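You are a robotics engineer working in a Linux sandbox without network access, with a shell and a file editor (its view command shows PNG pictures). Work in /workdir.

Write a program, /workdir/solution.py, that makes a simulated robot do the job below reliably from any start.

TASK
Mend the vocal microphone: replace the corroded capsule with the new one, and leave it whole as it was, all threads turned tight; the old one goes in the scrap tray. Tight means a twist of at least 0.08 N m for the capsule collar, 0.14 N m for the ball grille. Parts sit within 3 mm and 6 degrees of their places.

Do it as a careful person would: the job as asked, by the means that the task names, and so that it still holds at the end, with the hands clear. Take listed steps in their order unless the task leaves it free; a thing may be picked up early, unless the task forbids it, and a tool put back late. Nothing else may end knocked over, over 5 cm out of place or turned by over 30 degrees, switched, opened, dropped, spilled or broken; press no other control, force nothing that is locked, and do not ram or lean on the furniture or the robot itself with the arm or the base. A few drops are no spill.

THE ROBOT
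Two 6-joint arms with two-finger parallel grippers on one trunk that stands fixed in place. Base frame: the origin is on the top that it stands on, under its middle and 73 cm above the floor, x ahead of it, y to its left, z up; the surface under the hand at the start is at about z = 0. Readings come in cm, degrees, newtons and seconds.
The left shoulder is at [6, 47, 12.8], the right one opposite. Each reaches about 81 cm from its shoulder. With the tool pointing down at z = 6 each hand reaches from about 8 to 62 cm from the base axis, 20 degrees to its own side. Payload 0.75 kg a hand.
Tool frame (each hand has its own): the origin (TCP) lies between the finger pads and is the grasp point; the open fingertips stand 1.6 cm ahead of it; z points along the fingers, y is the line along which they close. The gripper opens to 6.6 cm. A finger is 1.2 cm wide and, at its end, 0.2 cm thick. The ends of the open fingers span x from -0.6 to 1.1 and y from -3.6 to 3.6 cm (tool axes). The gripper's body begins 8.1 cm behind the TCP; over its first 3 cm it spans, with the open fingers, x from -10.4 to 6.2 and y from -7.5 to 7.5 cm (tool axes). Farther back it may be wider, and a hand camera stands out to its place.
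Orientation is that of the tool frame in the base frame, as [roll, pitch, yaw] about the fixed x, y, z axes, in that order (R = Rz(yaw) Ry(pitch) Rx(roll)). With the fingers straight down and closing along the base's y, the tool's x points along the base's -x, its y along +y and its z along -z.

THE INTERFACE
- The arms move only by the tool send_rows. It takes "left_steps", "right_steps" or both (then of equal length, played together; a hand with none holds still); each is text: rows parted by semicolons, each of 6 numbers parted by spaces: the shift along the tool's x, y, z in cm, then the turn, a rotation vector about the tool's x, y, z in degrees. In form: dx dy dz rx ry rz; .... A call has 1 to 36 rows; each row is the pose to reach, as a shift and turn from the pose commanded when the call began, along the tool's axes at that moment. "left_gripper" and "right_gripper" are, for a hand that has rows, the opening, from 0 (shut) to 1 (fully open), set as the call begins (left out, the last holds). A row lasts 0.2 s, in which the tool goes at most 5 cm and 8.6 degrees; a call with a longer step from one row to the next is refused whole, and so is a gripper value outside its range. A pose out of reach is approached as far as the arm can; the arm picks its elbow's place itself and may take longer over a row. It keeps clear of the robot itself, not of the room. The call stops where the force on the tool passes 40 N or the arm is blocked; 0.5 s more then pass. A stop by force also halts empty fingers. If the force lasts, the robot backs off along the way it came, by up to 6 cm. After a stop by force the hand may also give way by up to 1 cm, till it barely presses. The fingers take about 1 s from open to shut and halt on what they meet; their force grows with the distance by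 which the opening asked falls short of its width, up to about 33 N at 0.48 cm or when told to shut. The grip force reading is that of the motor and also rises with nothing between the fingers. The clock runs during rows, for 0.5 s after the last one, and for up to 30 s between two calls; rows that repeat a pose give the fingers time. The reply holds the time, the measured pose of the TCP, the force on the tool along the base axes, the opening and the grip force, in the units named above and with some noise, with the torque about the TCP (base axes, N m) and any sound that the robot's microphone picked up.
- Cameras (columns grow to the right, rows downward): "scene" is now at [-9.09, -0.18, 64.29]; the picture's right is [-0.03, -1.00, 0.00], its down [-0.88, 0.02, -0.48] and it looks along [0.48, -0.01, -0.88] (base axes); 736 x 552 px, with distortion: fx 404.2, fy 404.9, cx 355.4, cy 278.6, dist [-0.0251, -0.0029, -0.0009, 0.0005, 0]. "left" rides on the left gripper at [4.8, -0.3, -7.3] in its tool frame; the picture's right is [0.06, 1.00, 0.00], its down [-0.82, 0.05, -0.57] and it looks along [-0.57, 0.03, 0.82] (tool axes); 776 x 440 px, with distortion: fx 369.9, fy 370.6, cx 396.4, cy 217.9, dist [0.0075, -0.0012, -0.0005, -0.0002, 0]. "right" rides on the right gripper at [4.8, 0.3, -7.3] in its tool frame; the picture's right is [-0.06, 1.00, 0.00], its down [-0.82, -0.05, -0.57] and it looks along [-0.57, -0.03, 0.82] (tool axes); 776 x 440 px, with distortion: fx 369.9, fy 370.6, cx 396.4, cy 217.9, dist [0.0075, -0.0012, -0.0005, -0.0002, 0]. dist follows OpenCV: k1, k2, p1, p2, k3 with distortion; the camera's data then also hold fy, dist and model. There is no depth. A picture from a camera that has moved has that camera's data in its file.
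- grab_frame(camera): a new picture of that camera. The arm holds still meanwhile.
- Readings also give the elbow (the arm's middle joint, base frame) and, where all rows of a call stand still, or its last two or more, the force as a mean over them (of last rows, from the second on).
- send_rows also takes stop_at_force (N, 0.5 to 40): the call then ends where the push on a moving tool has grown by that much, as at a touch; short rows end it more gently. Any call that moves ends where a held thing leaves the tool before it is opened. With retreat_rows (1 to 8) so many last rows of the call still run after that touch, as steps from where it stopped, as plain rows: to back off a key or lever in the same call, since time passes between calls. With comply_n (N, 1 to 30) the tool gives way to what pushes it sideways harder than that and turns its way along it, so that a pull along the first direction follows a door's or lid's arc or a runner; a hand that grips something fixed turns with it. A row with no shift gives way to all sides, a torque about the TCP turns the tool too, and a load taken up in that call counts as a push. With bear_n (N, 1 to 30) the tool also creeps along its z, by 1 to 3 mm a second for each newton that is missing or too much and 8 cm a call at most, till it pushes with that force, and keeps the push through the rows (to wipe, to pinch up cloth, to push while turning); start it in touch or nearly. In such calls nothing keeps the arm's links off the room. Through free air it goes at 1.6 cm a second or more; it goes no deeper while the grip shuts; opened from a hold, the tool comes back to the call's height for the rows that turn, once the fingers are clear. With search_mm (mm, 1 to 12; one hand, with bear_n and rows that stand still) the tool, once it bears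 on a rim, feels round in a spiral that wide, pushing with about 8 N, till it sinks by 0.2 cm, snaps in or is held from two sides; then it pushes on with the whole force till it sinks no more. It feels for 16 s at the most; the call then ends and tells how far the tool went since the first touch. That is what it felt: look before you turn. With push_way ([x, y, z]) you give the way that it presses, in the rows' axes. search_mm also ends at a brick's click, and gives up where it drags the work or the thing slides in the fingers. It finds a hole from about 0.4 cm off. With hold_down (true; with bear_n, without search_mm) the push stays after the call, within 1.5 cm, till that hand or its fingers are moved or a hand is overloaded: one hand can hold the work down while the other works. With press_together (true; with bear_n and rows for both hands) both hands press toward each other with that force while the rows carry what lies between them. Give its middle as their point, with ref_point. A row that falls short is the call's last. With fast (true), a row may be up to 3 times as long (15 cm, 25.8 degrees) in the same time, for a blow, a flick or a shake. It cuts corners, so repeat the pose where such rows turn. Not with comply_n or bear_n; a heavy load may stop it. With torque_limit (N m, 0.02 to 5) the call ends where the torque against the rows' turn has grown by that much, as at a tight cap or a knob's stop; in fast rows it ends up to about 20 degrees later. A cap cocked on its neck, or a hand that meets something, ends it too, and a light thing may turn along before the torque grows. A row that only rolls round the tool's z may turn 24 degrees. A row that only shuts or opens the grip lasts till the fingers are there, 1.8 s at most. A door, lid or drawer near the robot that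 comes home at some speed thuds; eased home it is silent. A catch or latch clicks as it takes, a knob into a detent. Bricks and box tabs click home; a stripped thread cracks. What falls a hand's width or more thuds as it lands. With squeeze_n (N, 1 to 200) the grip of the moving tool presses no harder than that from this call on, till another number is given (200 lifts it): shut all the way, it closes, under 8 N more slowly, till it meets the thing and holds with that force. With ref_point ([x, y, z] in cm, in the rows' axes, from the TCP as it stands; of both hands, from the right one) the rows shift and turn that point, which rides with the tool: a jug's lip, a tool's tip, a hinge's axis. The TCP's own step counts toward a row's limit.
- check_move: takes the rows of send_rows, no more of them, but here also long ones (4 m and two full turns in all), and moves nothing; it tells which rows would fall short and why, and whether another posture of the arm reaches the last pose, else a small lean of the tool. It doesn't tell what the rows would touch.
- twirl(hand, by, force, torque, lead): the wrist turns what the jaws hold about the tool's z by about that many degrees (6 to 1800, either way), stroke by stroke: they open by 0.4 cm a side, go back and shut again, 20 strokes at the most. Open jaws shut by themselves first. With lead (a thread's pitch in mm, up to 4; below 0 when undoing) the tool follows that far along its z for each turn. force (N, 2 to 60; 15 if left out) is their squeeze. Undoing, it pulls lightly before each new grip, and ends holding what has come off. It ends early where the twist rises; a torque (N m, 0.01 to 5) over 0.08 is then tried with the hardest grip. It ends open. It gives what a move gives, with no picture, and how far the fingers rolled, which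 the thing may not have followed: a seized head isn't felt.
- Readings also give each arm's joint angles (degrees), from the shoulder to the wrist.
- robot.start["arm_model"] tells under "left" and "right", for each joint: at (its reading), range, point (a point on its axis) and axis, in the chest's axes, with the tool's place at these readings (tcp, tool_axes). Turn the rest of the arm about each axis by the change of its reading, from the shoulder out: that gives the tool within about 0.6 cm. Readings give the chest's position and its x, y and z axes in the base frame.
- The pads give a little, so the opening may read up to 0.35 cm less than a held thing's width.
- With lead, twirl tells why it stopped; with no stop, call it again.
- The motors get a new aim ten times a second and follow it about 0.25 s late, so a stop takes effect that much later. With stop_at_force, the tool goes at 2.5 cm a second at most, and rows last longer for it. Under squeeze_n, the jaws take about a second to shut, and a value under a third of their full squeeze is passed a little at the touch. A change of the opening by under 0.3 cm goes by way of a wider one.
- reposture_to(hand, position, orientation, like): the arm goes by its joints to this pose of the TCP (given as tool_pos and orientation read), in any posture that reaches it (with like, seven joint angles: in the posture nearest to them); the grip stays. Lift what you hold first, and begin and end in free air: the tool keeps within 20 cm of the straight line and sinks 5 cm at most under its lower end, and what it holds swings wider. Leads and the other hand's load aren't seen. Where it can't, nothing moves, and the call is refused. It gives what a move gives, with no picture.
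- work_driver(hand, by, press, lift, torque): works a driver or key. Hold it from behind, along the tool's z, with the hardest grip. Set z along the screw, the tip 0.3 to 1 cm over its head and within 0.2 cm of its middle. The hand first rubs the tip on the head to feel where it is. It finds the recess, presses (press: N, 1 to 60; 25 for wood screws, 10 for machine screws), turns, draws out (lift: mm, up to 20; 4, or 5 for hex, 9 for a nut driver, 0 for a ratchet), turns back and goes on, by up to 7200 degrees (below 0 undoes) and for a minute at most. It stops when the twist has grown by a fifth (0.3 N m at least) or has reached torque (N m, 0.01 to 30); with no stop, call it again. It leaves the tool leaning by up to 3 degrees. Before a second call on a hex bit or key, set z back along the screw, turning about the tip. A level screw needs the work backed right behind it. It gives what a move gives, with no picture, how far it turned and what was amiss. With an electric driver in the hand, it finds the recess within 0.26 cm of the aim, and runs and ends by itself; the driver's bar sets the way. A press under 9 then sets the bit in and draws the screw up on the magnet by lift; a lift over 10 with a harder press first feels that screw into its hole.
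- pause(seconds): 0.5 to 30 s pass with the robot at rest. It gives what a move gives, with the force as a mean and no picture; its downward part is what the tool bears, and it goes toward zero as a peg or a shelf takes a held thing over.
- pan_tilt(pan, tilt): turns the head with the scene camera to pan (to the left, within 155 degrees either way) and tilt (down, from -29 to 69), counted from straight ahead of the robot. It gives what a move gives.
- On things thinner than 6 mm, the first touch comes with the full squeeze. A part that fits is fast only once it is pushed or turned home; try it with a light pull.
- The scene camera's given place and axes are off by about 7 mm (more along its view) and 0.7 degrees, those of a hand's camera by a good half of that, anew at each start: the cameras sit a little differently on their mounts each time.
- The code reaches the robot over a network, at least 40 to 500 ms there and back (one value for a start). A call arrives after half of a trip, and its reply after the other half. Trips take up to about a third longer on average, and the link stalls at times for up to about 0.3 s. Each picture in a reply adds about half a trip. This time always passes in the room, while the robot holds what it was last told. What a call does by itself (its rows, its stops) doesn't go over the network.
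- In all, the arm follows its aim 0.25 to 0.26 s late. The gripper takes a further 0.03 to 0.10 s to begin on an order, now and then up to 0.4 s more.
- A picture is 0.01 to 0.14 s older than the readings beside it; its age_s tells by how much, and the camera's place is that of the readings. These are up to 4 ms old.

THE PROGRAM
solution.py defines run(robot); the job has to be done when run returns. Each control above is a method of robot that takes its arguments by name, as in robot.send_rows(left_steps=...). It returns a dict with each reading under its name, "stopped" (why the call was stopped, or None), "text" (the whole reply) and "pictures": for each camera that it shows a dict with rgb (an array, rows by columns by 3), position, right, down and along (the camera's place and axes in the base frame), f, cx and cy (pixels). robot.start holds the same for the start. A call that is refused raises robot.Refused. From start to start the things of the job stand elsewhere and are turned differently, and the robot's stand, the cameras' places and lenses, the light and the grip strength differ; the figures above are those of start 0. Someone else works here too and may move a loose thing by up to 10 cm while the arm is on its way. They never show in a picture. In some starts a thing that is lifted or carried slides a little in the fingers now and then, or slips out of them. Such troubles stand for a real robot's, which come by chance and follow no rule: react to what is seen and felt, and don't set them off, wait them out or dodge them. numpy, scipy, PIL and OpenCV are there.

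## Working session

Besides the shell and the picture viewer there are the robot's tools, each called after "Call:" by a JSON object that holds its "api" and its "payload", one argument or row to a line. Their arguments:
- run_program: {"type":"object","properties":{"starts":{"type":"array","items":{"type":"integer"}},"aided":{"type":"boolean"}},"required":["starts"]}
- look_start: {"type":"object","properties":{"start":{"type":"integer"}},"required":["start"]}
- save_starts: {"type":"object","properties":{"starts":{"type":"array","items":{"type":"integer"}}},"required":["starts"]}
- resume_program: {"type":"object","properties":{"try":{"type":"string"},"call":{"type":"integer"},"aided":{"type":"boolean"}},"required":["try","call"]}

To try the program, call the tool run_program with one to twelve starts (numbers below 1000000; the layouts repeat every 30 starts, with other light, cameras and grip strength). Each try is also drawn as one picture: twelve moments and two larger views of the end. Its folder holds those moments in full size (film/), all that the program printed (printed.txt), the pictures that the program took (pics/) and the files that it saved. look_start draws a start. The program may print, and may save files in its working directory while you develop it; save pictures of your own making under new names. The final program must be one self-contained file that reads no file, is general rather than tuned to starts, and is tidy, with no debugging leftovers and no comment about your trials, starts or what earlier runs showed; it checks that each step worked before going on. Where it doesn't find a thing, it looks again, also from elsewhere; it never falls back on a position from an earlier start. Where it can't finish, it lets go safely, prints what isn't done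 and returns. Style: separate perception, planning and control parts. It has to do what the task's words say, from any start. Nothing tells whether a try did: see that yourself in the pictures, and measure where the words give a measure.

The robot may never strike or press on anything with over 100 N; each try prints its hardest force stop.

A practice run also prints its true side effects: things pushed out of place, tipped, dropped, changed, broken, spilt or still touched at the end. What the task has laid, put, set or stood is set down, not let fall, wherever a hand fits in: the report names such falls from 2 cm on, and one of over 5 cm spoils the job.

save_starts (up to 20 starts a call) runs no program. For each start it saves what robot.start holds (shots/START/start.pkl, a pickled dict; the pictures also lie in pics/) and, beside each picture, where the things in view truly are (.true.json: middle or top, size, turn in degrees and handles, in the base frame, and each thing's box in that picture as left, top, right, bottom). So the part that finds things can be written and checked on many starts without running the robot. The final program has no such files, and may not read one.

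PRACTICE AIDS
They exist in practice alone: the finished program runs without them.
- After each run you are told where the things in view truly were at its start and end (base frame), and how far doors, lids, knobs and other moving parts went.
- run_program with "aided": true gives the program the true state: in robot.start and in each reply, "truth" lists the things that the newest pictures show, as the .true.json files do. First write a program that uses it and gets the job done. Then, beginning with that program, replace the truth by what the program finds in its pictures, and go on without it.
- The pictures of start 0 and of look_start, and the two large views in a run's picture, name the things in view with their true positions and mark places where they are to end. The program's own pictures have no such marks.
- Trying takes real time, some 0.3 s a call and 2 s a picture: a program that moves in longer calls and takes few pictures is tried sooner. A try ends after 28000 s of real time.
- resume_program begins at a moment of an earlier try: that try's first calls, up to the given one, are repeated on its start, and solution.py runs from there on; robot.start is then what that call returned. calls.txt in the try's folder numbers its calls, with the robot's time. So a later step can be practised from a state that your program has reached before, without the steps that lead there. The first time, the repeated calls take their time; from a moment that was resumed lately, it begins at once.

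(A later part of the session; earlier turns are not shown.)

Call:
{"api": "run_program", "payload": {
  "starts": [0],
  "aided": true
}}

```text
start 0: the program ran to its end; ended at 15 s after 14 calls; force stops 0; side effects: none; picture: runs/004_start0/film.png
truly, at the start (base frame, cm): new capsule middle [20.2, 18.7, 2.0], turned 160.0 degrees; ball grille middle [19.8, 0.0, 15.1], turned -90.0 degrees; scrap tray top [18.8, -13.9, 0.4], turned -82.0 degrees; long block middle [24.8, -35.5, 4.0], turned -83.0 degrees; extra long block middle [40.8, -35.5, 5.3], turned -91.0 degrees; diffuser frame middle [27.3, -52.0, 1.6], turned -90.0 degrees; capsule stand middle [16.8, 13.0, 1.3], turned -90.0 degrees; short block middle [32.8, -35.5, 1.5], turned -91.0 degrees; microphone leaflet middle [48.1, 2.4, 13.3], turned -85.0 degrees; extra long block middle [32.8, -27.5, 5.3], turned -85.0 degrees; long block middle [24.8, -27.5, 4.0], turned -94.0 degrees; short block middle [16.8, -35.5, 1.5], turned -83.0 degrees; diffuser leaflet middle [56.7, -52.0, 13.3], turned -90.0 degrees; medium block middle [24.8, -68.5, 2.8], turned -99.0 degrees; medium block middle [16.8, -27.5, 2.8], turned -88.0 degrees; short block middle [40.8, -27.5, 1.5], turned -94.0 degrees
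truly, at the end (base frame, cm): new capsule middle [20.2, 18.7, 2.0], turned 160.0 degrees; ball grille middle [19.8, 0.0, 15.1], turned -90.0 degrees; scrap tray top [18.8, -13.9, 0.4], turned -82.0 degrees; capsule stand middle [16.8, 13.0, 1.3], turned -90.0 degrees; long block middle [24.8, -35.5, 4.0], turned -83.0 degrees; extra long block middle [40.8, -35.5, 5.3], turned -91.0 degrees; diffuser frame middle [27.3, -52.0, 1.6], turned -90.0 degrees; microphone leaflet middle [48.1, 2.4, 13.3], turned -85.0 degrees; short block middle [32.8, -35.5, 1.5], turned -91.0 degrees; extra long block middle [32.8, -27.5, 5.3], turned -85.0 degrees; long block middle [24.8, -27.5, 4.0], turned -94.0 degrees; scrap tray middle [18.8, -13.9, 1.4], turned -82.0 degrees; short block middle [16.8, -35.5, 1.5], turned -83.0 degrees; diffuser leaflet middle [56.7, -52.0, 13.3], turned -90.0 degrees; medium block middle [24.8, -68.5, 2.8], turned -99.0 degrees; medium block middle [16.8, -27.5, 2.8], turned -88.0 degrees
 0.04] w 6.6 0.0 t 8.8 None []
cmd [19.8  0.  23. ] err [ 0.14  2.04 -0.99] [ 1.   0.2 -0.4] F [3.6, -11.2, 2.8] T [0.12, 0.0, -0.02] w 6.6 0.1 t 10.2 None []
[{'name': 'new capsule', 'centre': [20.2, 18.7, 2.0], 'size': [2.2, 2.2, 3.9], 'yaw': 160.0, 'tilt': 0, 'foot_top_z': [0.0, 3.9]}, {'name': 'ball grille', 'centre': [19.8, 0.0, 15.1], 'size': [5.2, 5.2, 5.8], 'yaw': -90.0, 'tilt': 0, 'foot_top_z': [12.2, 18.1]}, {'name': 'scrap tray', 'top': [18.8, -13.9, 0.4], 'size': [9.2, 8.2], 'yaw': -82.0}, {'name': 'capsule stand', 'centre': [16.8, 13.0, 1.3], 'size': [5.0, 5.0, 2.6], 'yaw': -90.0, 'tilt': 0, 'foot_top_z': [0.0, 2.6]}, {'name': 'scrap tray', 'centre': [18.8, -13.9, 1.4], 'size': [10.0, 9.0, 2.8], 'yaw': -82.0, 'tilt': 0, 'foot_top_z': [0.0, 2.8]}, {'name':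 'microphone leaflet', 'centre': [48.1, 2.4, 13.3], 'size': [42.0, 19.3, 26.5], 'yaw': -85.0, 'tilt': 0, 'foot_top_z': [0.0, 26.5]}, {'name': 'long block', 'centre': [24.8, -35.5, 4.0], 'size': [4.2, 4.2, 8.0], 'yaw': -83.0, 'tilt': 0, 'foot_top_z': [0.0, 8.0]}, {'name': 'extra long block', 'centre': [40.8, -35.5, 5.3], 'size': [4.2, 4.2, 10.5], 'yaw': -91.0, 'tilt': 0, 'foot_top_z': [0.0, 10.5]}, {'name': 'diffuser frame', 'centre': [27.3, -52.0, 1.6], 'size': [20.7, 20.8, 3.2], 'yaw': -90.0, 'tilt': 0, 'foot_top_z': [0.0, 3.3]}, {'name': 'short block', 'centre': [32.8, -35.5, 1.5], 'size': [4.2, 4.2, 3.0], 'yaw': -91.0, 'tilt': 0, 'foot_top_z': [0.0, 3.0]}, {'name': 'extra long block', 'centre': [32.8, -27.5, 5.3], 'size': [4.2, 4.2, 10.5], 'yaw': -85.0, 'tilt': 0, 'foot_top_z': [0.0, 10.5]}, {'name': 'long block', 'centre': [24.8, -27.5, 4.0], 'size': [4.2, 4.2, 8.0], 'yaw': -94.0, 'tilt': 0, 'foot_top_z': [0.0, 8.0]}, {'name': 'medium block', 'centre': [16.8, -27.5, 2.8], 'size': [4.2, 4.2, 5.5], 'yaw': -88.0, 'tilt': 0, 'foot_top_z': [0.0, 5.5]}, {'name': 'short block', 'centre': [16.8, -35.5, 1.5], 'size': [4.2, 4.2, 3.0], 'yaw': -83.0, 'tilt': 0, 'foot_top_z': [0.0, 3.0]}, {'name': 'diffuser leaflet', 'centre': [56.7, -52.0, 13.3], 'size': [42.0, 19.3, 26.5], 'yaw': -90.0, 'tilt': 0, 'foot_top_z': [0.0, 26.5]}, {'name': 'medium block', 'centre': [24.8, -68.5, 2.8], 'size': [4.2, 4.2, 5.5], 'yaw': -99.0, 'tilt': 0, 'foot_top_z': [0.0, 5.5]}]
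cmd [20.2 18.7 23. ] err [ 0.09  2.1  -0.19] [ 0.1 -0.  -0.1] F [1.9, -4.5, 2.6] T [0.14, 0.0, 0.0] w 6.6 0.1 t 12.7 None []
cmd [20.2 18.7  7. ] err [0.15 2.22 0.36] [-0.7 -0.4 -0.1] F [-0.5, -0.1, 2.0] T [0.12, 0.02, 0.01] w 6.6 0.1 t 14.6 None []
```

```bash
cd /workdir/runs/004_start0; ls -R . | head -60; cat calls.txt | cut -c1-200; cut -c1-400 printed.txt
```

```text
.:
calls.txt
film
film.png
pics
printed.txt
solution.py

./film:
00_0s.png
01_0s.png
02_6s.png
03_6s.png
04_6s.png
05_13s.png
06_13s.png
07_15s.png
08_15s.png
09_15s.png
10_15s.png
11_15s.png

./pics:
000_left.json
000_left.png
000_right.json
000_right.png
000_scene.json
000_scene.png
003_left.json
003_left.png
005_left.json
005_left.png
008_left.json
008_left.png
011_left.json
011_left.png
015_left.json
015_left.png
016_scene.json
016_scene.png
1 1.1 s send_rows
2 2.8 s send_rows
3 3.1 s grab_frame
4 4.7 s send_rows
5 5.0 s grab_frame
6 6.5 s send_rows
7 6.7 s grab_frame
8 8.8 s send_rows
9 10.2 s send_rows
10 10.4 s grab_frame
11 12.7 s send_rows
12 14.6 s send_rows
13 14.9 s grab_frame
14 15.2 s grab_frame
[{'name': 'new capsule', 'centre': [20.2, 18.7, 2.0], 'size': [2.2, 2.2, 3.9], 'yaw': 160.0, 'tilt': 0, 'foot_top_z': [0.0, 3.9]}, {'name': 'ball grille', 'centre': [19.8, 0.0, 15.1], 'size': [5.2, 5.2, 5.8], 'yaw': -90.0, 'tilt': 0, 'foot_top_z': [12.2, 18.1]}, {'name': 'scrap tray', 'top': [18.8, -13.9, 0.4], 'size': [9.2, 8.2], 'yaw': -82.0}, {'name': 'long block', 'centre': [24.8, -35.5, 4.0],
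['Refused', 'start']
cmd [24. 14. 30.] err [ 0.16 -0.31 -0.25] [ 0.3  0.1 -0.1] F [3.1, -6.6, 4.0] T [0.06, 0.05, -0.02] w 6.6 0.0 t 1.1 None []
t: 1.1
left_tool_pos: [24.16, 13.69, 29.75]
left_orientation: [179.7, -0.1, 179.9]
left_ft_force: [3.1, -6.6, 4.0]
left_ft_torque: [0.06, 0.05, -0.02]
left_gripper_width: 6.6
left_gripper_force: 0.0
left_joint angles: [61.4, 6.0, 0.0, 69.1, 0.0, 105.3, 61.2]
left_elbow: [10.62, 39.11, 41.88]
right_tool_pos: [30.07, -47.07, 32.54]
right_orientation: [-179.9, -0.5, -179.9]
right_ft_force: [-1.5, 0.4, -1.2]
right_ft_torque: [-0.02, -0.09, 0.01]
right_gripper_width: 6.58
right_gripper_force: 0.1
right_joint angles: [-0.1, -19.2, 0.0, 90.9, -0.1, 108.8, -0.3]
right_elbow: [1.8, -46.96, 43.23]
left joints allow a turn about the tool's z of: [230.0, -110.0]
chest position: [-0.01, -0.01, 12.81]
chest axes: [[1.0, 0.0, 0.0], [0.0, 1.0, 0.0], [0.0, 0.0, 1.0]]
head pan, tilt: [-1.5, 61.3]
dict_keys(['stopped', 'text', 't', 'left_tool_pos', 'left_orientation', 'left_ft_force', 'left_ft_torque', 'left_gripper_width', 'left_gripper_force', 'left_joint angles', 'left_elbow', 'right_tool_pos', 'right_orientation', 'right_ft_force', 'right_ft_torque', 'right_gripper_width', 'right_gripper_force', 'right_joint angles', 'right_elbow', "left joints allow a turn about the tool's z of", 'ches
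cmd [30.  8. 26.] err [-0.12  0.    0.48] [-0.5  0.2  0.1] F [0.8, -1.0, 3.3] T [0.1, 0.09, 0.03] w 6.6 0.1 t 2.8 None []
taken
cmd [36.  2. 22.] err [-0.14  0.09  0.02] [ 0.2 -0.   0. ] F [-2.8, 7.6, -2.5] T [0.04, -0.04, 0.0] w 6.6 0.1 t 4.7 None []
cmd [36. -7. 22.] err [0.   2.34 0.04] [0.  0.1 0. ] F [-0.9, 4.7, 0.5] T [-0.14, 0.0, -0.11] w 6.6 0.1 t 6.5 None []
cmd [24.  0. 28.] err [-0.02  1.89 -0.75] [ 0.7 -0.  -0.5] F [3.9, -11.8, 4.6] T [-0.11, -0.07, 0.04] w 6.6 0.0 t 8.8 None []
cmd [19.8  0.  23. ] err [ 0.14  2.04 -0.99] [ 1.   0.2 -0.4] F [3.6, -11.2, 2.8] T [0.12, 0.0, -0.02] w 6.6 0.1 t 10.2 None []
[{'name': 'new capsule', 'centre': [20.2, 18.7, 2.0], 'size': [2.2, 2.2, 3.9], 'yaw': 160.0, 'tilt': 0, 'foot_top_z': [0.0, 3.9]}, {'name': 'ball grille', 'centre': [19.8, 0.0, 15.1], 'size': [5.2, 5.2, 5.8], 'yaw': -90.0, 'tilt': 0, 'foot_top_z': [12.2, 18.1]}, {'name': 'scrap tray', 'top': [18.8, -13.9, 0.4], 'size': [9.2, 8.2], 'yaw': -82.0}, {'name': 'capsule stand', 'centre': [16.8, 13.0, 1.3
cmd [20.2 18.7 23. ] err [ 0.09  2.1  -0.19] [ 0.1 -0.  -0.1] F [1.9, -4.5, 2.6] T [0.14, 0.0, 0.0] w 6.6 0.1 t 12.7 None []
cmd [20.2 18.7  7. ] err [0.15 2.22 0.36] [-0.7 -0.4 -0.1] F [-0.5, -0.1, 2.0] T [0.12, 0.02, 0.01] w 6.6 0.1 t 14.6 None []
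```

```bash
cd /workdir/runs/004_start0/pics; python3 -c "
import cv2,numpy as np
a=[cv2.rotate(cv2.imread(f'{n}_left.png'),cv2.ROTATE_180) for n in ['003','005','008']]
cv2.imwrite('/workdir/dev/v.png',np.vstack([cv2.resize(x,None,fx=1.5,fy=1.5,interpolation=cv2.INTER_CUBIC) for x in a]))
a=[cv2.imread(f'{n}_left.png') for n in ['011','015']]
cv2.imwrite('/workdir/dev/v2.png',np.vstack([cv2.resize(x,None,fx=1.5,fy=1.5,interpolation=cv2.INTER_CUBIC) for x in a]))
"
```

```text
(no output)
```

View /workdir/dev/v.png

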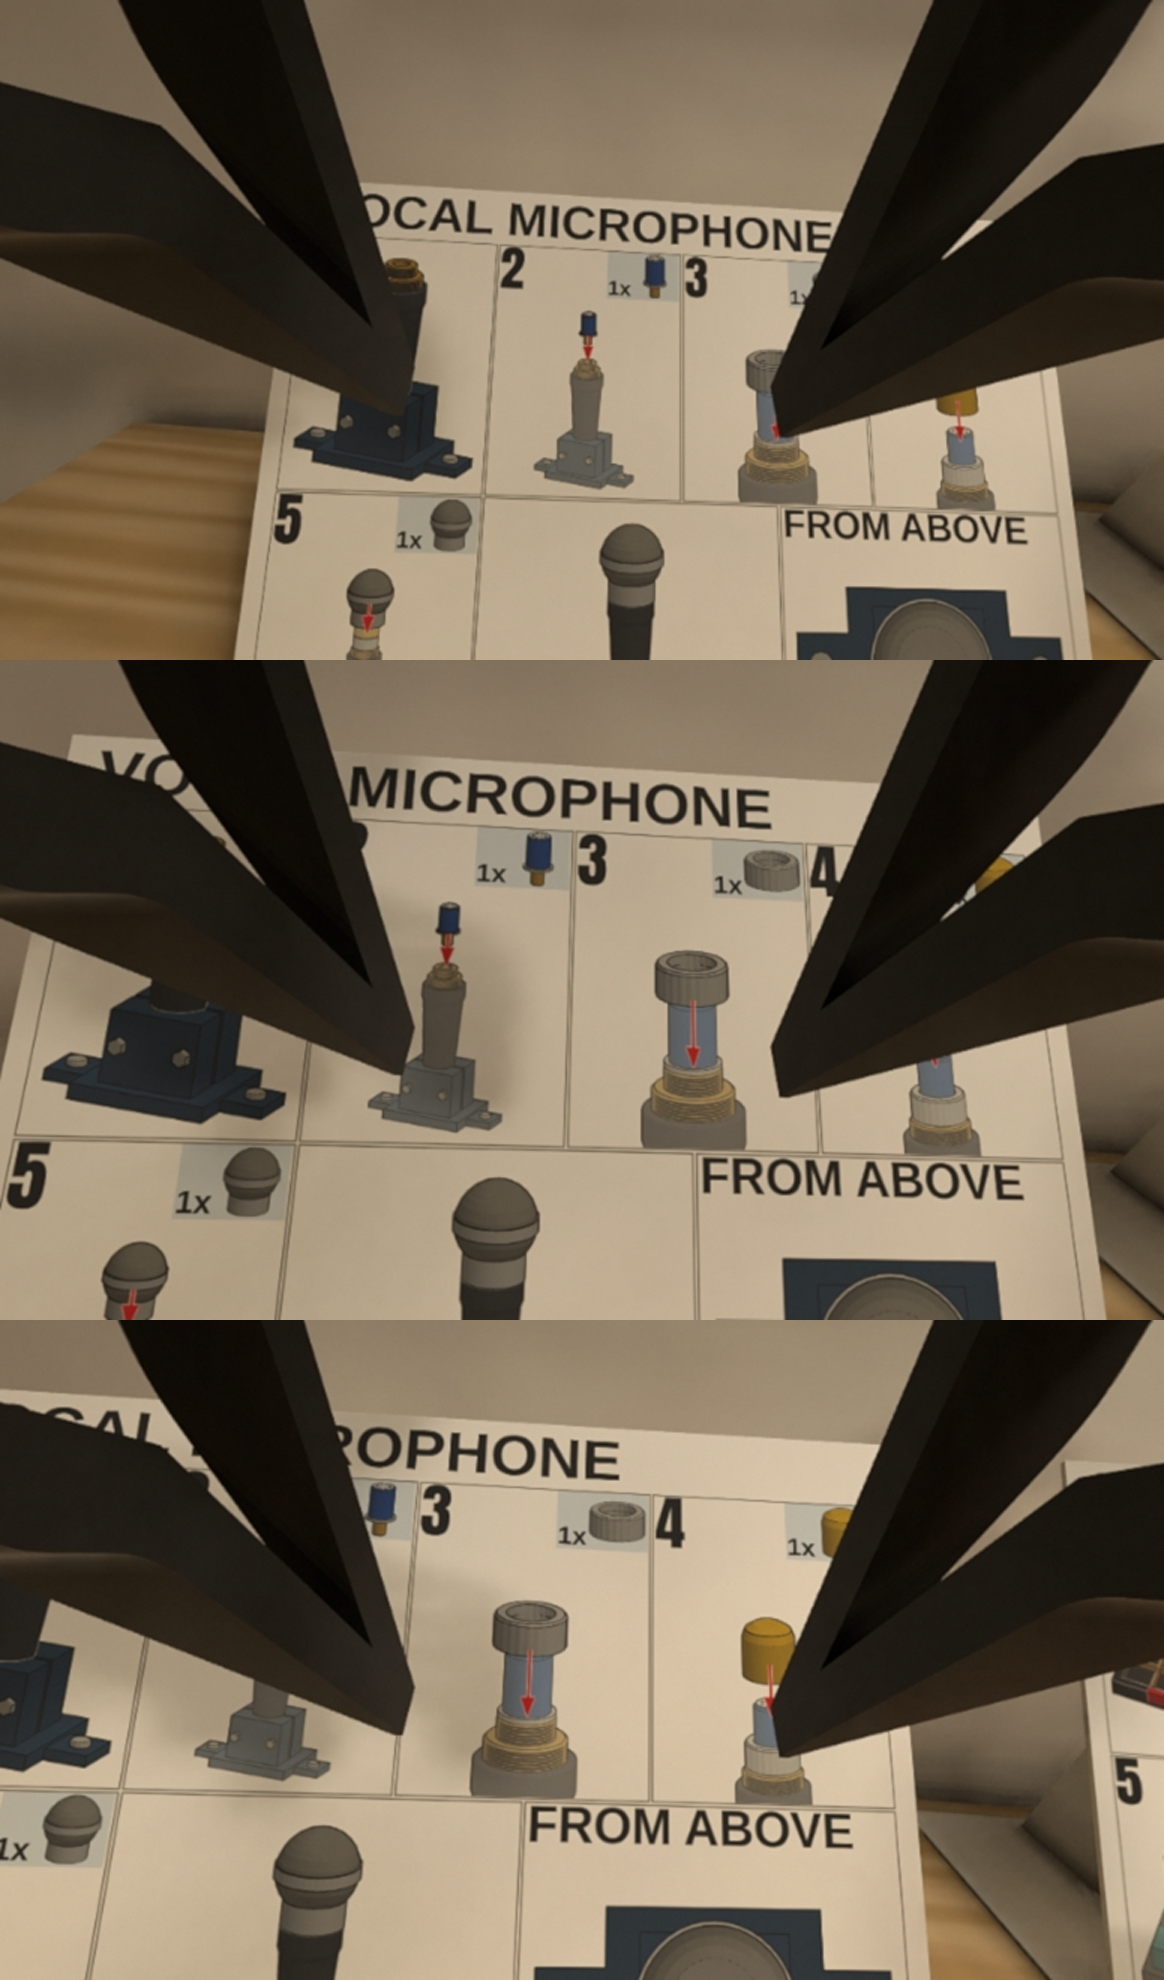

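View /workdir/dev/v2.png

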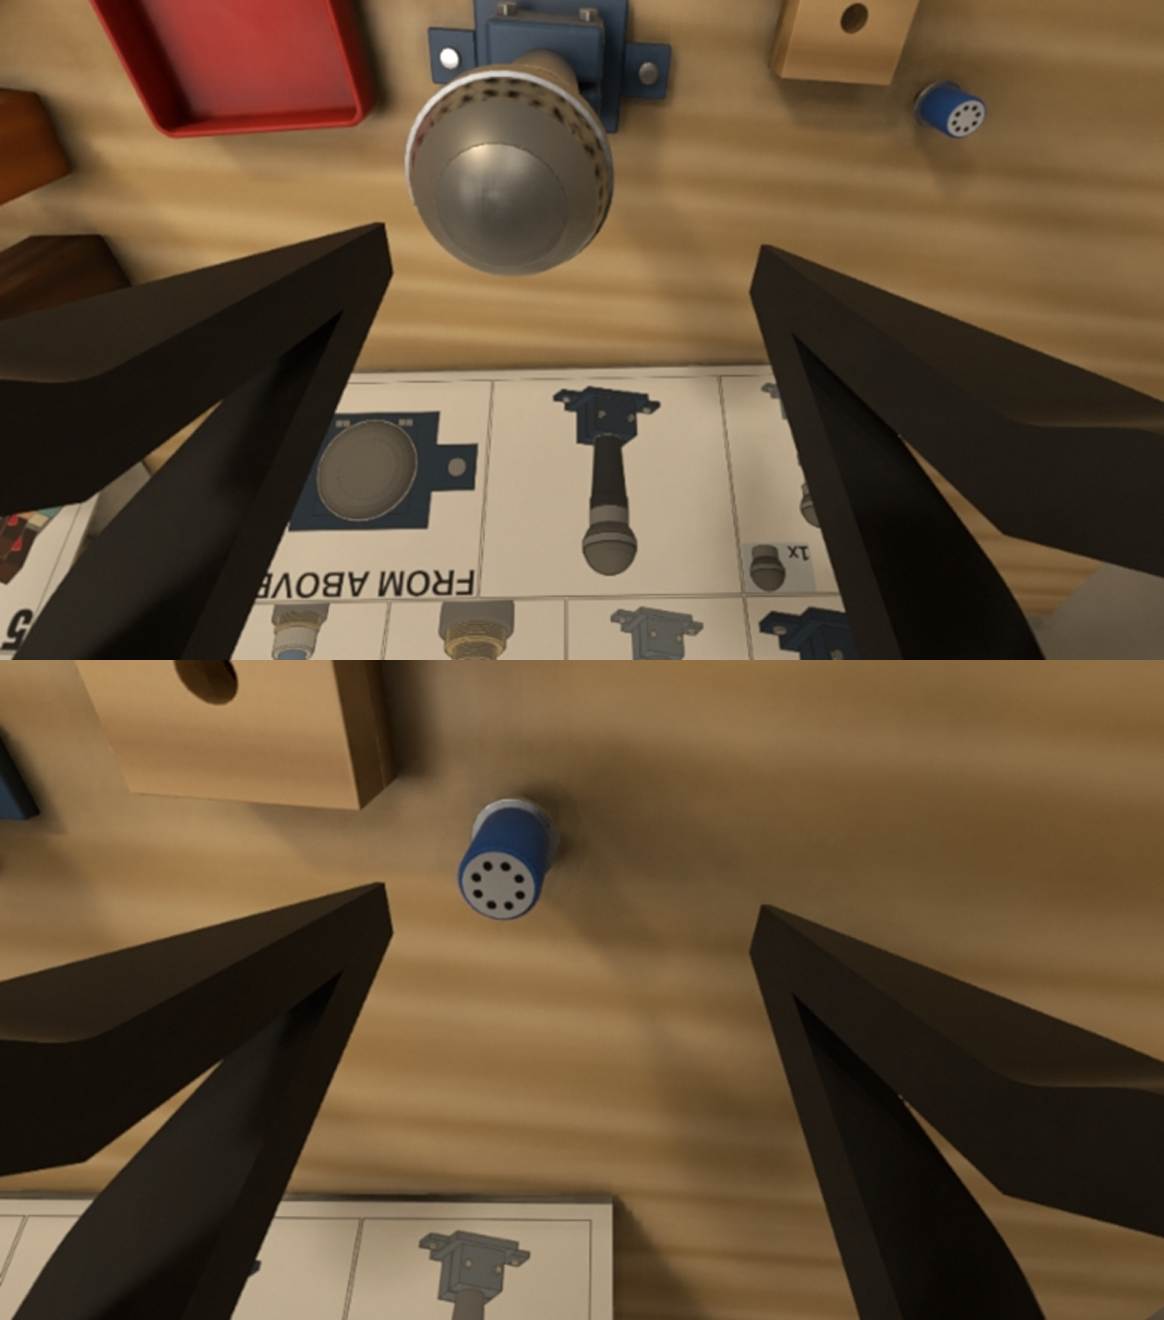

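```bash
cd /workdir; cat > dev/lib1.py <<'E'
import numpy as np, cv2, pickle, json, time
from scipy.spatial.transform import Rotation as Rot

def rpy(o): return Rot.from_euler('xyz', o, degrees=True).as_matrix()
def Rz(a): return Rot.from_euler('z', a, degrees=True).as_matrix()
def Ry(a): return Rot.from_euler('y', a, degrees=True).as_matrix()
def Rx(a): return Rot.from_euler('x', a, degrees=True).as_matrix()
DOWN=np.diag([-1.,1,-1])
LOG=[]
def slim(r): return {k:v for k,v in r.items() if k not in('pictures','truth')}
class Arm:
    def __init__(s, robot, side):
        s.robot=robot; s.side=side; s.r=robot.start
        s.cp,s.cR=s.pose(); s.quiet=False
    def pose(s):
        return np.array(s.r[s.side+'_tool_pos'],float), rpy(s.r[s.side+'_orientation'])
    def rows(s,p,R,step=3.0,turn=7.0,hold=0):
        d=s.cR.T@(p-s.cp); rv=np.degrees(Rot.from_matrix(s.cR.T@R).as_rotvec())
        n=int(max(1,np.ceil(np.linalg.norm(d)/step),np.ceil(np.linalg.norm(rv)/turn)))
        rows=[np.r_[d,rv]*(i+1)/n for i in range(n)]
        rows+=[rows[-1]]*hold
        return ';'.join(' '.join(f'{v:.4f}' for v in r) for r in rows)
    def go(s,p,R=None,grip=None,step=3.0,turn=7.0,hold=0,**kw):
        p=np.array(p,float)
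        if R is None: R=s.cR
        kw[s.side+'_steps']=s.rows(p,R,step,turn,hold)
        if grip is not None: kw[s.side+'_gripper']=grip
        s.r=s.robot.send_rows(**kw)
        s.cp,s.cR=p,R
        LOG.append(dict(kind='go',side=s.side,cp=p,cR=R,r=slim(s.r)))
        s.show()
        return s.r
    def pic(s,cam=None):
        cam=cam or s.side
        r=s.robot.grab_frame(camera=cam)
        LOG.append(dict(kind='pic',side=cam,r=slim(s.r),pic=r['pictures'][cam]))
        return r['pictures'][cam]
    def show(s):
        if s.quiet: return
        m,mR=s.pose(); r=s.r; k=s.side
        print('cmd',s.cp.round(2),'err',(m-s.cp).round(2),np.degrees(Rot.from_matrix(mR@s.cR.T).as_rotvec()).round(1),'F',r[k+'_ft_force'],'T',r[k+'_ft_torque'],'w',r[k+'_gripper_width'],r[k+'_gripper_force'],'t',r['t'],r['stopped'],r['text'].split('\n')[0] if not r['text'].startswith('t:') else '')
def dump(robot,name='log.pkl'):
    pickle.dump(dict(start=dict(robot.start),log=LOG),open(name,'wb'))
E
cat dev/lib1.py > solution.py; cat >> solution.py <<'E'
def run(robot):
    L=Arm(robot,'left')
    rng=np.random.default_rng(0)
    L.go([20,12,26],DOWN); L.pic()
    # same pose from several directions
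    P=np.array([17,4,24.])
    for d in [(0,3,0),(0,-3,0),(3,0,0),(-3,0,0),(0,0,3),(0,0,-2)]:
        L.go(P+d,DOWN); L.go(P,DOWN,hold=2); L.pic()
    for R in [Rz(10),Rz(-10),Rx(8),Rx(-8),Ry(8),Ry(-8)]:
        L.go(P,R@DOWN); L.go(P,DOWN,hold=2); L.pic()
    for yaw in [-20,-40,-60,-80,-100,-60,-20,20]:
        L.go(P,Rz(yaw)@DOWN,hold=2); L.pic()
    for i in range(30):
        p=[rng.uniform(12,26),rng.uniform(3,28),rng.uniform(22,27)]
        R=Rz(rng.uniform(-75,0))@Rx(rng.uniform(-10,10))@Ry(rng.uniform(-10,15))@DOWN
        L.go(p,R,hold=2); L.pic()
    L.go([20,24,24],Rz(-50)@DOWN)
    for i in range(14):
        p=[rng.uniform(12,26),rng.uniform(17,30),rng.uniform(8,18)]
        R=Rz(rng.uniform(-80,-30))@Rx(rng.uniform(-6,6))@Ry(rng.uniform(-6,6))@DOWN
        L.go(p,R,hold=2); L.pic()
    L.go([20,30,26],DOWN)
    L.pic('scene')
    # small steps
    for ax in range(3):
        for k in [1]*8+[-1]*14+[1]*6:
            L.go(L.cp+0.1*k*np.eye(3)[ax])
    dump(robot)
E
```

```text
(no output)
```

Call:
{"api": "run_program", "payload": {
  "starts": [0,30]
}}

```text
start 0: the program ran to its end; ended at 255 s after 229 calls; force stops 0; side effects: none; picture: runs/005_start0/film.png
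truly, at the start (base frame, cm): new capsule middle [20.2, 18.7, 2.0], turned 160.0 degrees; ball grille middle [19.8, 0.0, 15.1], turned -90.0 degrees; scrap tray top [18.8, -13.9, 0.4], turned -82.0 degrees; long block middle [24.8, -35.5, 4.0], turned -83.0 degrees; extra long block middle [40.8, -35.5, 5.3], turned -91.0 degrees; diffuser frame middle [27.3, -52.0, 1.6], turned -90.0 degrees; capsule stand middle [16.8, 13.0, 1.3], turned -90.0 degrees; short block middle [32.8, -35.5, 1.5], turned -91.0 degrees; microphone leaflet middle [48.1, 2.4, 13.3], turned -85.0 degrees; extra long block middle [32.8, -27.5, 5.3], turned -85.0 degrees; long block middle [24.8, -27.5, 4.0], turned -94.0 degrees; short block middle [16.8, -35.5, 1.5], turned -83.0 degrees; diffuser leaflet middle [56.7, -52.0, 13.3], turned -90.0 degrees; medium block middle [24.8, -68.5, 2.8], turned -99.0 degrees; medium block middle [16.8, -27.5, 2.8], turned -88.0 degrees; short block middle [40.8, -27.5, 1.5], turned -94.0 degrees
truly, at the end (base frame, cm): new capsule middle [20.2, 18.7, 2.0], turned 160.0 degrees; ball grille middle [19.8, 0.0, 15.1], turned -90.0 degrees; scrap tray top [18.8, -13.9, 0.4], turned -82.0 degrees; capsule stand middle [16.8, 13.0, 1.3], turned -90.0 degrees; long block middle [24.8, -35.5, 4.0], turned -83.0 degrees; extra long block middle [40.8, -35.5, 5.3], turned -91.0 degrees; diffuser frame middle [27.3, -52.0, 1.6], turned -90.0 degrees; short block middle [32.8, -35.5, 1.5], turned -91.0 degrees; extra long block middle [32.8, -27.5, 5.3], turned -85.0 degrees; long block middle [24.8, -27.5, 4.0], turned -94.0 degrees; short block middle [16.8, -35.5, 1.5], turned -83.0 degrees; diffuser leaflet middle [56.7, -52.0, 13.3], turned -90.0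 degrees; medium block middle [24.8, -68.5, 2.8], turned -99.0 degrees; medium block middle [16.8, -27.5, 2.8], turned -88.0 degrees; short block middle [40.8, -27.5, 1.5], turned -94.0 degrees; microphone leaflet middle [48.1, 2.4, 13.3], turned -85.0 degrees
07  0.09 -0.23] [-0.2  0.2  0. ] F [-0.7, 0.2, -4.2] T [-0.09, -0.09, 0.03] w 6.6 0.0 t 236.6 None 
cmd [20.  30.  26.6] err [-0.06  0.09 -0.12] [-0.2  0.2  0. ] F [1.1, -0.8, 0.0] T [0.09, 0.06, -0.02] w 6.6 0.0 t 237.6 None 
cmd [20.  30.  26.5] err [-0.06  0.09 -0.02] [-0.2  0.2  0. ] F [1.2, -0.1, -0.2] T [0.09, 0.08, 0.03] w 6.6 0.2 t 238.6 None 
cmd [20.  30.  26.4] err [-0.05  0.07  0.08] [-0.3  0.2  0. ] F [3.2, -1.9, 2.3] T [0.13, 0.05, 0.0] w 6.6 0.1 t 239.5 None 
cmd [20.  30.  26.3] err [-0.01  0.    0.13] [-0.4  0.1  0. ] F [1.1, -2.4, 3.6] T [0.08, 0.09, 0.0] w 6.6 0.0 t 240.5 None 
cmd [20.  30.  26.2] err [-0.01  0.01  0.1 ] [-0.5 -0.   0. ] F [1.0, -3.0, 3.5] T [0.13, 0.08, -0.01] w 6.6 0.0 t 241.5 None 
cmd [20.  30.  26.1] err [ 0.02 -0.01  0.08] [-0.4  0.1  0. ] F [2.1, -2.5, 3.7] T [0.12, 0.1, 0.01] w 6.6 0.1 t 242.4 None 
cmd [20. 30. 26.] err [0.01 0.01 0.09] [-0.4  0.1  0. ] F [1.9, -2.5, 3.2] T [0.13, 0.13, -0.01] w 6.6 0.0 t 243.4 None 
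cmd [20.  30.  25.9] err [0.01 0.01 0.16] [-0.4  0.1  0. ] F [1.7, -1.7, 3.2] T [0.15, 0.1, -0.01] w 6.6 0.0 t 244.3 None 
cmd [20.  30.  25.8] err [-0.01  0.01  0.14] [-0.4  0.1  0. ] F [1.7, -3.1, 2.8] T [0.14, 0.12, -0.01] w 6.6 0.0 t 245.2 None 
cmd [20.  30.  25.7] err [-0.01 -0.01  0.13] [-0.4  0.1  0. ] F [1.6, -1.9, 3.5] T [0.09, 0.09, 0.02] w 6.6 0.2 t 246.2 None 
cmd [20.  30.  25.6] err [ 0.01 -0.01  0.09] [-0.3  0.2  0. ] F [2.4, -3.5, 2.7] T [0.16, 0.11, 0.02] w 6.6 0.1 t 247.2 None 
cmd [20.  30.  25.5] err [ 0.02 -0.02  0.08] [-0.4  0.1  0. ] F [2.6, -2.1, 3.0] T [0.14, 0.12, -0.02] w 6.6 0.1 t 248.2 None 
cmd [20.  30.  25.4] err [ 0.02  0.   -0.02] [-0.3  0.2  0. ] F [0.9, -3.5, 2.6] T [0.11, 0.1, 0.04] w 6.6 0.1 t 249.1 None 
cmd [20.  30.  25.5] err [ 0.01  0.   -0.13] [-0.3  0.2  0. ] F [1.1, -2.1, 0.2] T [-0.01, 0.02, 0.01] w 6.6 0.0 t 250.1 None 
cmd [20.  30.  25.6] err [ 0.01  0.   -0.23] [-0.3  0.2  0. ] F [1.5, -0.6, -0.9] T [-0.15, -0.08, -0.01] w 6.6 0.1 t 251.0 None 
cmd [20.  30.  25.7] err [-0.03  0.05 -0.32] [-0.2  0.3  0. ] F [-0.8, 0.0, -2.3] T [-0.16, -0.1, -0.01] w 6.6 0.1 t 251.9 None 
cmd [20.  30.  25.8] err [-0.11  0.12 -0.4 ] [ 0.   0.4 -0. ] F [0.2, 0.0, -3.5] T [-0.12, -0.1, -0.03] w 6.6 0.0 t 252.9 None 
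cmd [20.  30.  25.9] err [-0.1   0.13 -0.35] [ 0.   0.4 -0. ] F [0.1, 0.5, -3.6] T [-0.1, -0.11, -0.01] w 6.6 0.0 t 253.8 None 
cmd [20. 30. 26.] err [-0.07  0.11 -0.27] [-0.1  0.3  0. ] F [-0.7, 0.7, -3.5] T [-0.12, -0.14, -0.03] w 6.6 0.1 t 254.8 None

start 30: the program ran to its end; ended at 224 s after 229 calls; force stops 0; side effects: none; picture: runs/005_start30/film.png
truly, at the start (base frame, cm): new capsule middle [20.2, 18.7, 2.0], turned 160.0 degrees; ball grille middle [19.8, 0.0, 15.1], turned -90.0 degrees; scrap tray top [18.8, -13.9, 0.4], turned -82.0 degrees; extra long block middle [40.8, -35.5, 5.3], turned -91.0 degrees; diffuser leaflet middle [56.7, -52.0, 13.3], turned -90.0 degrees; capsule stand middle [16.8, 13.0, 1.3], turned -90.0 degrees; short block middle [32.8, -35.5, 1.5], turned -91.0 degrees; diffuser frame middle [27.3, -52.0, 1.6], turned -90.0 degrees; long block middle [24.8, -35.5, 4.0], turned -83.0 degrees; extra long block middle [32.8, -27.5, 5.3], turned -85.0 degrees; microphone leaflet middle [48.1, 2.4, 13.3], turned -85.0 degrees; short block middle [40.8, -27.5, 1.5], turned -94.0 degrees; long block middle [24.8, -27.5, 4.0], turned -94.0 degrees; short block middle [16.8, -35.5, 1.5], turned -83.0 degrees; scrap tray middle [18.8, -13.9, 1.4], turned -82.0 degrees; medium block middle [16.8, -27.5, 2.8], turned -88.0 degrees
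truly, at the end (base frame, cm): new capsule middle [20.2, 18.7, 2.0], turned 160.0 degrees; ball grille middle [19.8, 0.0, 15.1], turned -90.0 degrees; scrap tray top [18.8, -13.9, 0.4], turned -82.0 degrees; extra long block middle [40.8, -35.5, 5.3], turned -91.0 degrees; diffuser leaflet middle [56.7, -52.0, 13.3], turned -90.0 degrees; capsule stand middle [16.8, 13.0, 1.3], turned -90.0 degrees; short block middle [32.8, -35.5, 1.5], turned -91.0 degrees; diffuser frame middle [27.3, -52.0, 1.6], turned -90.0 degrees; long block middle [24.8, -35.5, 4.0], turned -83.0 degrees; extra long block middle [32.8, -27.5, 5.3], turned -85.0 degrees; short block middle [40.8, -27.5, 1.5], turned -94.0 degrees; long block middle [24.8, -27.5, 4.0], turned -94.0 degrees; short block middle [16.8, -35.5, 1.5], turned -83.0 degrees; medium block middle [16.8, -27.5, 2.8], turned -88.0 degrees; microphone leaflet middle [48.1, 2.4, 13.3], turned -85.0 degrees
  26.7] err [-0.03  0.13 -0.18] [-0.   0.3 -0. ] F [-0.3, 1.2, -2.2] T [-0.02, -0.04, -0.03] w 6.59 0.1 t 208.1 None 
cmd [20.  30.  26.6] err [-0.01  0.11 -0.06] [-0.1  0.3  0. ] F [2.1, -1.7, 1.3] T [0.09, 0.13, -0.03] w 6.59 0.1 t 208.9 None 
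cmd [20.  30.  26.5] err [0.   0.06 0.03] [-0.2  0.2  0. ] F [2.7, -1.8, 2.6] T [0.12, 0.13, -0.01] w 6.59 0.1 t 209.8 None 
cmd [20.  30.  26.4] err [0.03 0.03 0.08] [-0.3  0.1  0. ] F [1.8, -2.1, 2.9] T [0.14, 0.1, 0.01] w 6.59 0.0 t 210.6 None 
cmd [20.  30.  26.3] err [0.   0.01 0.12] [-0.3  0.1  0. ] F [1.8, -1.8, 3.0] T [0.11, 0.15, 0.01] w 6.59 0.1 t 211.5 None 
cmd [20.  30.  26.2] err [ 0.02 -0.01  0.19] [-0.3 -0.   0. ] F [1.1, -2.4, 2.1] T [0.13, 0.13, 0.02] w 6.59 0.1 t 212.3 None 
cmd [20.  30.  26.1] err [0.03 0.03 0.11] [-0.2  0.1  0. ] F [2.5, -3.4, 3.4] T [0.12, 0.15, -0.01] w 6.59 0.2 t 213.2 None 
cmd [20. 30. 26.] err [0.02 0.02 0.15] [-0.2  0.1  0. ] F [1.9, -2.9, 3.5] T [0.1, 0.09, -0.03] w 6.59 0.0 t 214.0 None 
cmd [20.  30.  25.9] err [0.04 0.01 0.07] [-0.2  0.1  0. ] F [2.6, -3.0, 2.8] T [0.1, 0.1, 0.0] w 6.59 0.0 t 214.8 None 
cmd [20.  30.  25.8] err [0.09 0.04 0.11] [-0.2  0.1  0. ] F [1.5, -2.8, 2.0] T [0.07, 0.15, 0.04] w 6.59 0.1 t 215.7 None 
cmd [20.  30.  25.7] err [0.06 0.06 0.11] [-0.1  0.2  0. ] F [1.6, -3.2, 3.7] T [0.11, 0.12, 0.06] w 6.59 0.0 t 216.5 None 
cmd [20.  30.  25.6] err [0.06 0.05 0.02] [-0.2  0.2  0. ] F [2.5, -3.0, 2.4] T [0.1, 0.14, 0.0] w 6.59 0.1 t 217.3 None 
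cmd [20.  30.  25.5] err [0.1  0.01 0.04] [-0.2  0.1  0. ] F [2.4, -2.6, 2.4] T [0.11, 0.14, -0.02] w 6.59 0.1 t 218.2 None 
cmd [20.  30.  25.4] err [0.1  0.01 0.13] [-0.2  0.1  0. ] F [2.1, -3.5, 2.9] T [0.13, 0.12, 0.05] w 6.59 0.1 t 219.0 None 
cmd [20.  30.  25.5] err [0.08 0.04 0.02] [-0.2  0.1  0. ] F [2.0, -2.7, 2.6] T [0.04, 0.07, 0.01] w 6.59 0.1 t 219.8 None 
cmd [20.  30.  25.6] err [ 0.07  0.03 -0.09] [-0.2  0.1  0. ] F [1.6, -1.1, 0.9] T [-0.03, -0.03, -0.03] w 6.59 0.0 t 220.7 None 
cmd [20.  30.  25.7] err [ 0.03  0.09 -0.17] [-0.1  0.2  0. ] F [-0.1, 0.0, -2.1] T [-0.13, -0.08, 0.0] w 6.59 0.0 t 221.5 None 
cmd [20.  30.  25.8] err [ 0.03  0.09 -0.26] [-0.1  0.2  0. ] F [0.5, 0.6, -2.1] T [-0.15, -0.09, 0.01] w 6.59 0.0 t 222.3 None 
cmd [20.  30.  25.9] err [ 0.    0.11 -0.24] [-0.   0.2 -0. ] F [-0.9, 0.6, -2.9] T [-0.16, -0.12, -0.02] w 6.59 0.0 t 223.1 None 
cmd [20. 30. 26.] err [-0.03  0.15 -0.26] [-0.   0.3 -0. ] F [0.6, 0.8, -3.1] T [-0.12, -0.1, -0.02] w 6.59 0.1 t 223.9 None
```

```bash
cd /workdir; cat > dev/kin.py <<'E'
import numpy as np, pickle
from scipy.spatial.transform import Rotation as Rot
def rpy(o): return Rot.from_euler('xyz', o, degrees=True).as_matrix()
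IDX=[0,1,3,4,5,6]
class Kin:
    def __init__(s,start,side):
        m=start['arm_model'][side]
        s.q0=np.array(m['at'])[IDX]; s.pt=np.array(m['point'])[IDX]+start['chest position']; s.ax=np.array(m['axis'])[IDX]
        s.ax/=np.linalg.norm(s.ax,axis=1)[:,None]
        s.p0=np.array(m['tcp'])+start['chest position']; s.R0=Rot.from_matrix(np.array(m['tool_axes']).T).as_matrix()
    def fk(s,q,full=False):
        R=np.eye(3); t=np.zeros(3); A=[];P=[]
        for i in range(6):
            A.append(R@s.ax[i]);P.append(R@s.pt[i]+t)
            Ri=Rot.from_rotvec(s.ax[i]*np.radians(q[i]-s.q0[i])).as_matrix()
            t=t+R@(s.pt[i]-Ri@s.pt[i]); R=R@Ri
        if full: return R@s.p0+t,R@s.R0,np.array(A),np.array(P)
        return R@s.p0+t,R@s.R0
    def jac(s,q):
        p,R,A,P=s.fk(q,True)
        return np.vstack([np.radians(1)*np.cross(A,p-P).T,A.T])
    def ik(s,p,R,q):
        q=np.array(q,float)
        for i in range(20):
            pp,RR=s.fk(q); e=np.r_[p-pp,np.degrees(Rot.from_matrix(R@RR.T).as_rotvec())]
            q+=np.clip(np.linalg.solve(s.jac(q),e),-15,15)
            if abs(e).max()<1e-6: break
        return q
E
cat > dev/an1.py <<'E'
from kin import *
import sys
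np.set_printoptions(precision=2,suppress=True,linewidth=200)
d=pickle.load(open(sys.argv[1],'rb')); K=Kin(d['start'],'left')
qp=K.q0; E=[];rows=[]
for e in d['log']:
    if e['kind']!='go': continue
    r=e['r']; q=np.array(r['left_joint angles'])[IDX]; p,R=K.fk(q)
    E.append(np.r_[p-r['left_tool_pos'],np.degrees(Rot.from_matrix(R@rpy(r['left_orientation']).T).as_rotvec())])
    qc=K.ik(e['cp'],e['cR'],q)
    rows.append((qc-qp,q-qc,q)); qp=qc
E=np.array(E); print(E.mean(0),E.std(0))
for a,b,q in rows[:26]+rows[40:52]: print(a,b)
for a,b,q in rows[-84:-56]: print(a,b)
E
cd dev; python3 an1.py ../runs/005_start0/log.pkl
```

```text
[-0.01 -0.01  0.02  0.01 -0.01 -0.  ] [0.02 0.02 0.02 0.05 0.04 0.04]
[  8.27 -10.52  26.29   0.05 -16.66   8.51] [-0.07  1.04 -0.92 -0.05  0.38 -0.13]
[ 6.43  7.33 -5.89  0.   -1.44  6.43] [ 0.   -0.09  0.07 -0.15  0.32 -0.16]
[ 1.03  6.39 -9.21  0.    2.83  1.03] [-0.23 -0.38  0.38 -0.15 -0.1  -0.29]
[  0.9    7.3  -11.36   0.     4.05   0.91] [-0.23 -0.38  0.54 -0.15 -0.16 -0.4 ]
[-0.9  -7.3  11.36 -0.   -4.05 -0.91] [ 0.07  1.12 -0.42 -0.15  0.3   0.01]
[-3.68  1.98 -3.   -0.    1.02 -3.68] [-0.14 -0.16  0.38 -0.15 -0.22  0.09]
[ 3.68 -1.98  3.    0.   -1.02  3.68] [ 0.17  1.32 -0.52 -0.25  0.1  -0.09]
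[ 3.81 -1.48  2.2   0.   -0.72  3.81] [ 0.26  1.21 -0.22 -0.25 -0.08 -0.  ]
[-3.81  1.48 -2.2  -0.    0.72 -3.81] [ 0.27 -0.18  0.48 -0.25 -0.4   0.51]
[-0.    1.5  -8.12  0.    6.62  0.01] [ 0.27 -0.38  0.9  -0.25 -0.63  0.3 ]
[ 0.   -1.5   8.12 -0.   -6.62 -0.01] [ 0.27  1.12 -0.12 -0.25 -0.1   0.21]
[ 0.   -0.5   4.58 -0.   -4.09 -0.  ] [ 0.17  1.32 -0.4  -0.25 -0.02  0.11]
[-0.    0.5  -4.58  0.    4.09  0.  ] [ 0.17  0.72  0.78 -0.25 -0.3   0.11]
[-0.   -0.    0.01  0.   -0.01 10.  ] [ 0.18  0.73  0.17 -0.25  0.21 -0.19]
[  0.     0.    -0.01  -0.     0.01 -10.  ] [ 0.17  0.72  0.18 -0.25  0.2   0.51]
[  0.     0.    -0.01  -0.     0.01 -10.  ] [ 0.17  0.72  0.19 -0.25 -0.01  0.31]
[-0.   -0.    0.01  0.   -0.01 10.  ] [ 0.17  0.62  0.18 -0.25 -0.   -0.19]
[ 0.84  6.61 -9.86 -1.98 11.02  0.32] [-0.07 -0.59  0.84  0.03 -0.52  0.09]
[ -0.84  -6.61   9.86   1.98 -11.02  -0.32] [ 0.37  1.02 -0.12 -0.35  0.2   0.31]
[ -0.95  -5.98   9.02   2.11 -10.76  -0.9 ] [ 0.32  1.2  -0.64 -0.36  0.65  0.31]
[ 0.95  5.98 -9.02 -2.11 10.76  0.9 ] [ 0.07 -0.48  0.58 -0.15 -0.3   0.01]
[-3.42  1.75 -2.26  7.76  2.87 -2.07] [ 0.29 -0.52  0.74 -0.61 -0.38  0.18]
[ 3.42 -1.75  2.26 -7.76 -2.87  2.07] [ 0.07  1.22 -0.42 -0.25  0.2   0.01]
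[ 3.53 -1.45  2.52 -7.89 -2.64  2.64] [ 0.15  1.27 -0.54 -0.05  0.24 -0.13]
[-3.53  1.45 -2.52  7.89  2.64 -2.64] [ 0.37 -0.18  0.68 -0.55 -0.4   0.41]
[  0.     0.01  -0.01  -0.01   0.02 -20.  ] [ 0.37 -0.19  0.29 -0.34 -0.02  0.51]
[  3.09  24.32 -19.92   9.54  -4.2   43.23] [-0.04 -0.63  0.91 -0.22 -0.12 -0.26]
[ 17.21 -28.91  25.68 -18.01  -0.18 -32.78] [ 0.35 -0.02  0.34 -0.51 -0.44  0.82]
[ -3.67  30.49 -28.     5.11  -6.48  39.78] [ 0.33 -0.71  0.54 -0.41  0.15 -0.36]
[ -7.83   6.11  -4.98  12.61  10.51 -24.3 ] [ 0.36 -0.72  0.62 -0.32 -0.26  0.34]
[ -1.1  -28.4   30.58  -9.63   8.24 -36.9 ] [ 0.16  0.18 -0.16  0.01 -0.3   0.34]
[-11.03   3.51  -4.27   3.72   2.5   13.44] [ 0.19 -0.53  0.51 -0.11 -0.31 -0.1 ]
[  0.22  24.11 -31.45   1.41   1.59   5.8 ] [ 0.17 -0.44  0.36 -0.12  0.01  0.  ]
[ -0.5  -26.04  30.66   8.34 -14.94  31.43] [ 0.16  0.2   0.4  -0.06 -0.56 -0.03]
[-11.51  10.57  -3.17 -10.74  10.54 -15.44] [ 0.07 -0.47  0.27  0.58 -0.1   0.11]
[ 24.91 -23.95  11.58  -3.81  -7.11  20.19] [ 0.06  0.18 -0.3  -0.01 -0.18 -0.18]
[-23.22  20.48 -10.85   7.42   5.67 -43.84] [-0.12 -0.5   0.74  0.26 -0.56  0.06]
[ 32.22 -15.18  10.16  -9.59 -16.68  -6.62] [ 0.16  0.08 -0.01 -0.25  0.02  0.18]
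[-0.2   0.12 -0.09 -0.   -0.03 -0.2 ] [-0.18 -0.3   0.8   0.26 -0.32 -0.14]
[-0.2   0.12 -0.09 -0.   -0.03 -0.2 ] [-0.08 -0.42  0.79  0.26 -0.29 -0.05]
[-0.2   0.12 -0.09 -0.   -0.03 -0.2 ] [-0.08 -0.54  0.78  0.26 -0.26  0.05]
[-0.2   0.12 -0.09 -0.   -0.03 -0.2 ] [ 0.01 -0.66  0.87  0.26 -0.23  0.05]
[-0.2   0.12 -0.09 -0.   -0.03 -0.2 ] [ 0.01 -0.69  0.76  0.26 -0.2   0.04]
[-0.19  0.12 -0.09 -0.   -0.03 -0.19] [ 0.   -0.71  0.76  0.26 -0.17  0.14]
[-0.19  0.12 -0.09 -0.   -0.03 -0.19] [ 0.1  -0.73  0.75  0.26 -0.14  0.13]
[-0.19  0.12 -0.09 -0.   -0.03 -0.19] [-0.01 -0.75  0.74  0.26 -0.11  0.02]
[ 0.19 -0.12  0.09  0.    0.03  0.19] [-0.2  -0.53  0.55  0.26 -0.14 -0.17]
[ 0.19 -0.12  0.09  0.    0.03  0.19] [-0.4  -0.41  0.46  0.26 -0.17 -0.26]
[ 0.19 -0.12  0.09  0.    0.03  0.19] [-0.59 -0.29  0.36  0.26 -0.2  -0.46]
[ 0.2  -0.12  0.09  0.    0.03  0.2 ] [-0.49 -0.16  0.17  0.26 -0.13 -0.45]
[ 0.2  -0.12  0.09  0.    0.03  0.2 ] [-0.48 -0.14  0.08  0.26 -0.16 -0.45]
[ 0.2  -0.12  0.09  0.    0.03  0.2 ] [-0.58 -0.02 -0.01  0.26 -0.19 -0.55]
[ 0.2  -0.12  0.09  0.    0.03  0.2 ] [-0.58 -0.    0.    0.26 -0.22 -0.44]
[ 0.2  -0.12  0.09  0.    0.03  0.2 ] [-0.68  0.12 -0.09  0.26 -0.25 -0.64]
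[ 0.2  -0.12  0.09  0.    0.03  0.2 ] [-0.58  0.14 -0.07  0.26 -0.28 -0.55]
[ 0.2  -0.12  0.09  0.    0.03  0.2 ] [-0.68 -0.04  0.04  0.26 -0.31 -0.65]
[ 0.2  -0.12  0.09  0.    0.03  0.2 ] [-0.59 -0.03  0.15  0.26 -0.34 -0.55]
[ 0.2  -0.12  0.09  0.    0.03  0.2 ] [-0.59 -0.11  0.07  0.26 -0.28 -0.56]
[ 0.21 -0.12  0.09  0.    0.03  0.21] [-0.5  -0.09 -0.02  0.26 -0.31 -0.46]
[ 0.21 -0.12  0.08  0.    0.03  0.21] [-0.41  0.03 -0.01  0.26 -0.34 -0.27]
[-0.21  0.12 -0.08 -0.   -0.03 -0.21] [-0.1  -0.19  0.18  0.26 -0.31 -0.06]
[-0.21  0.12 -0.09 -0.   -0.03 -0.21] [ 0.01 -0.31  0.27  0.26 -0.28  0.04]
[-0.2   0.12 -0.09 -0.   -0.03 -0.2 ] [ 0.01 -0.43  0.35  0.26 -0.24  0.05]
[-0.2   0.12 -0.09 -0.   -0.03 -0.2 ] [-0.08 -0.54  0.44  0.26 -0.21 -0.05]
[-0.2   0.12 -0.09 -0.   -0.03 -0.2 ] [ 0.02 -0.66  0.53  0.26 -0.18  0.05]
[-0.2   0.12 -0.09 -0.   -0.03 -0.2 ] [-0.08 -0.68  0.51  0.26 -0.15 -0.04]
```

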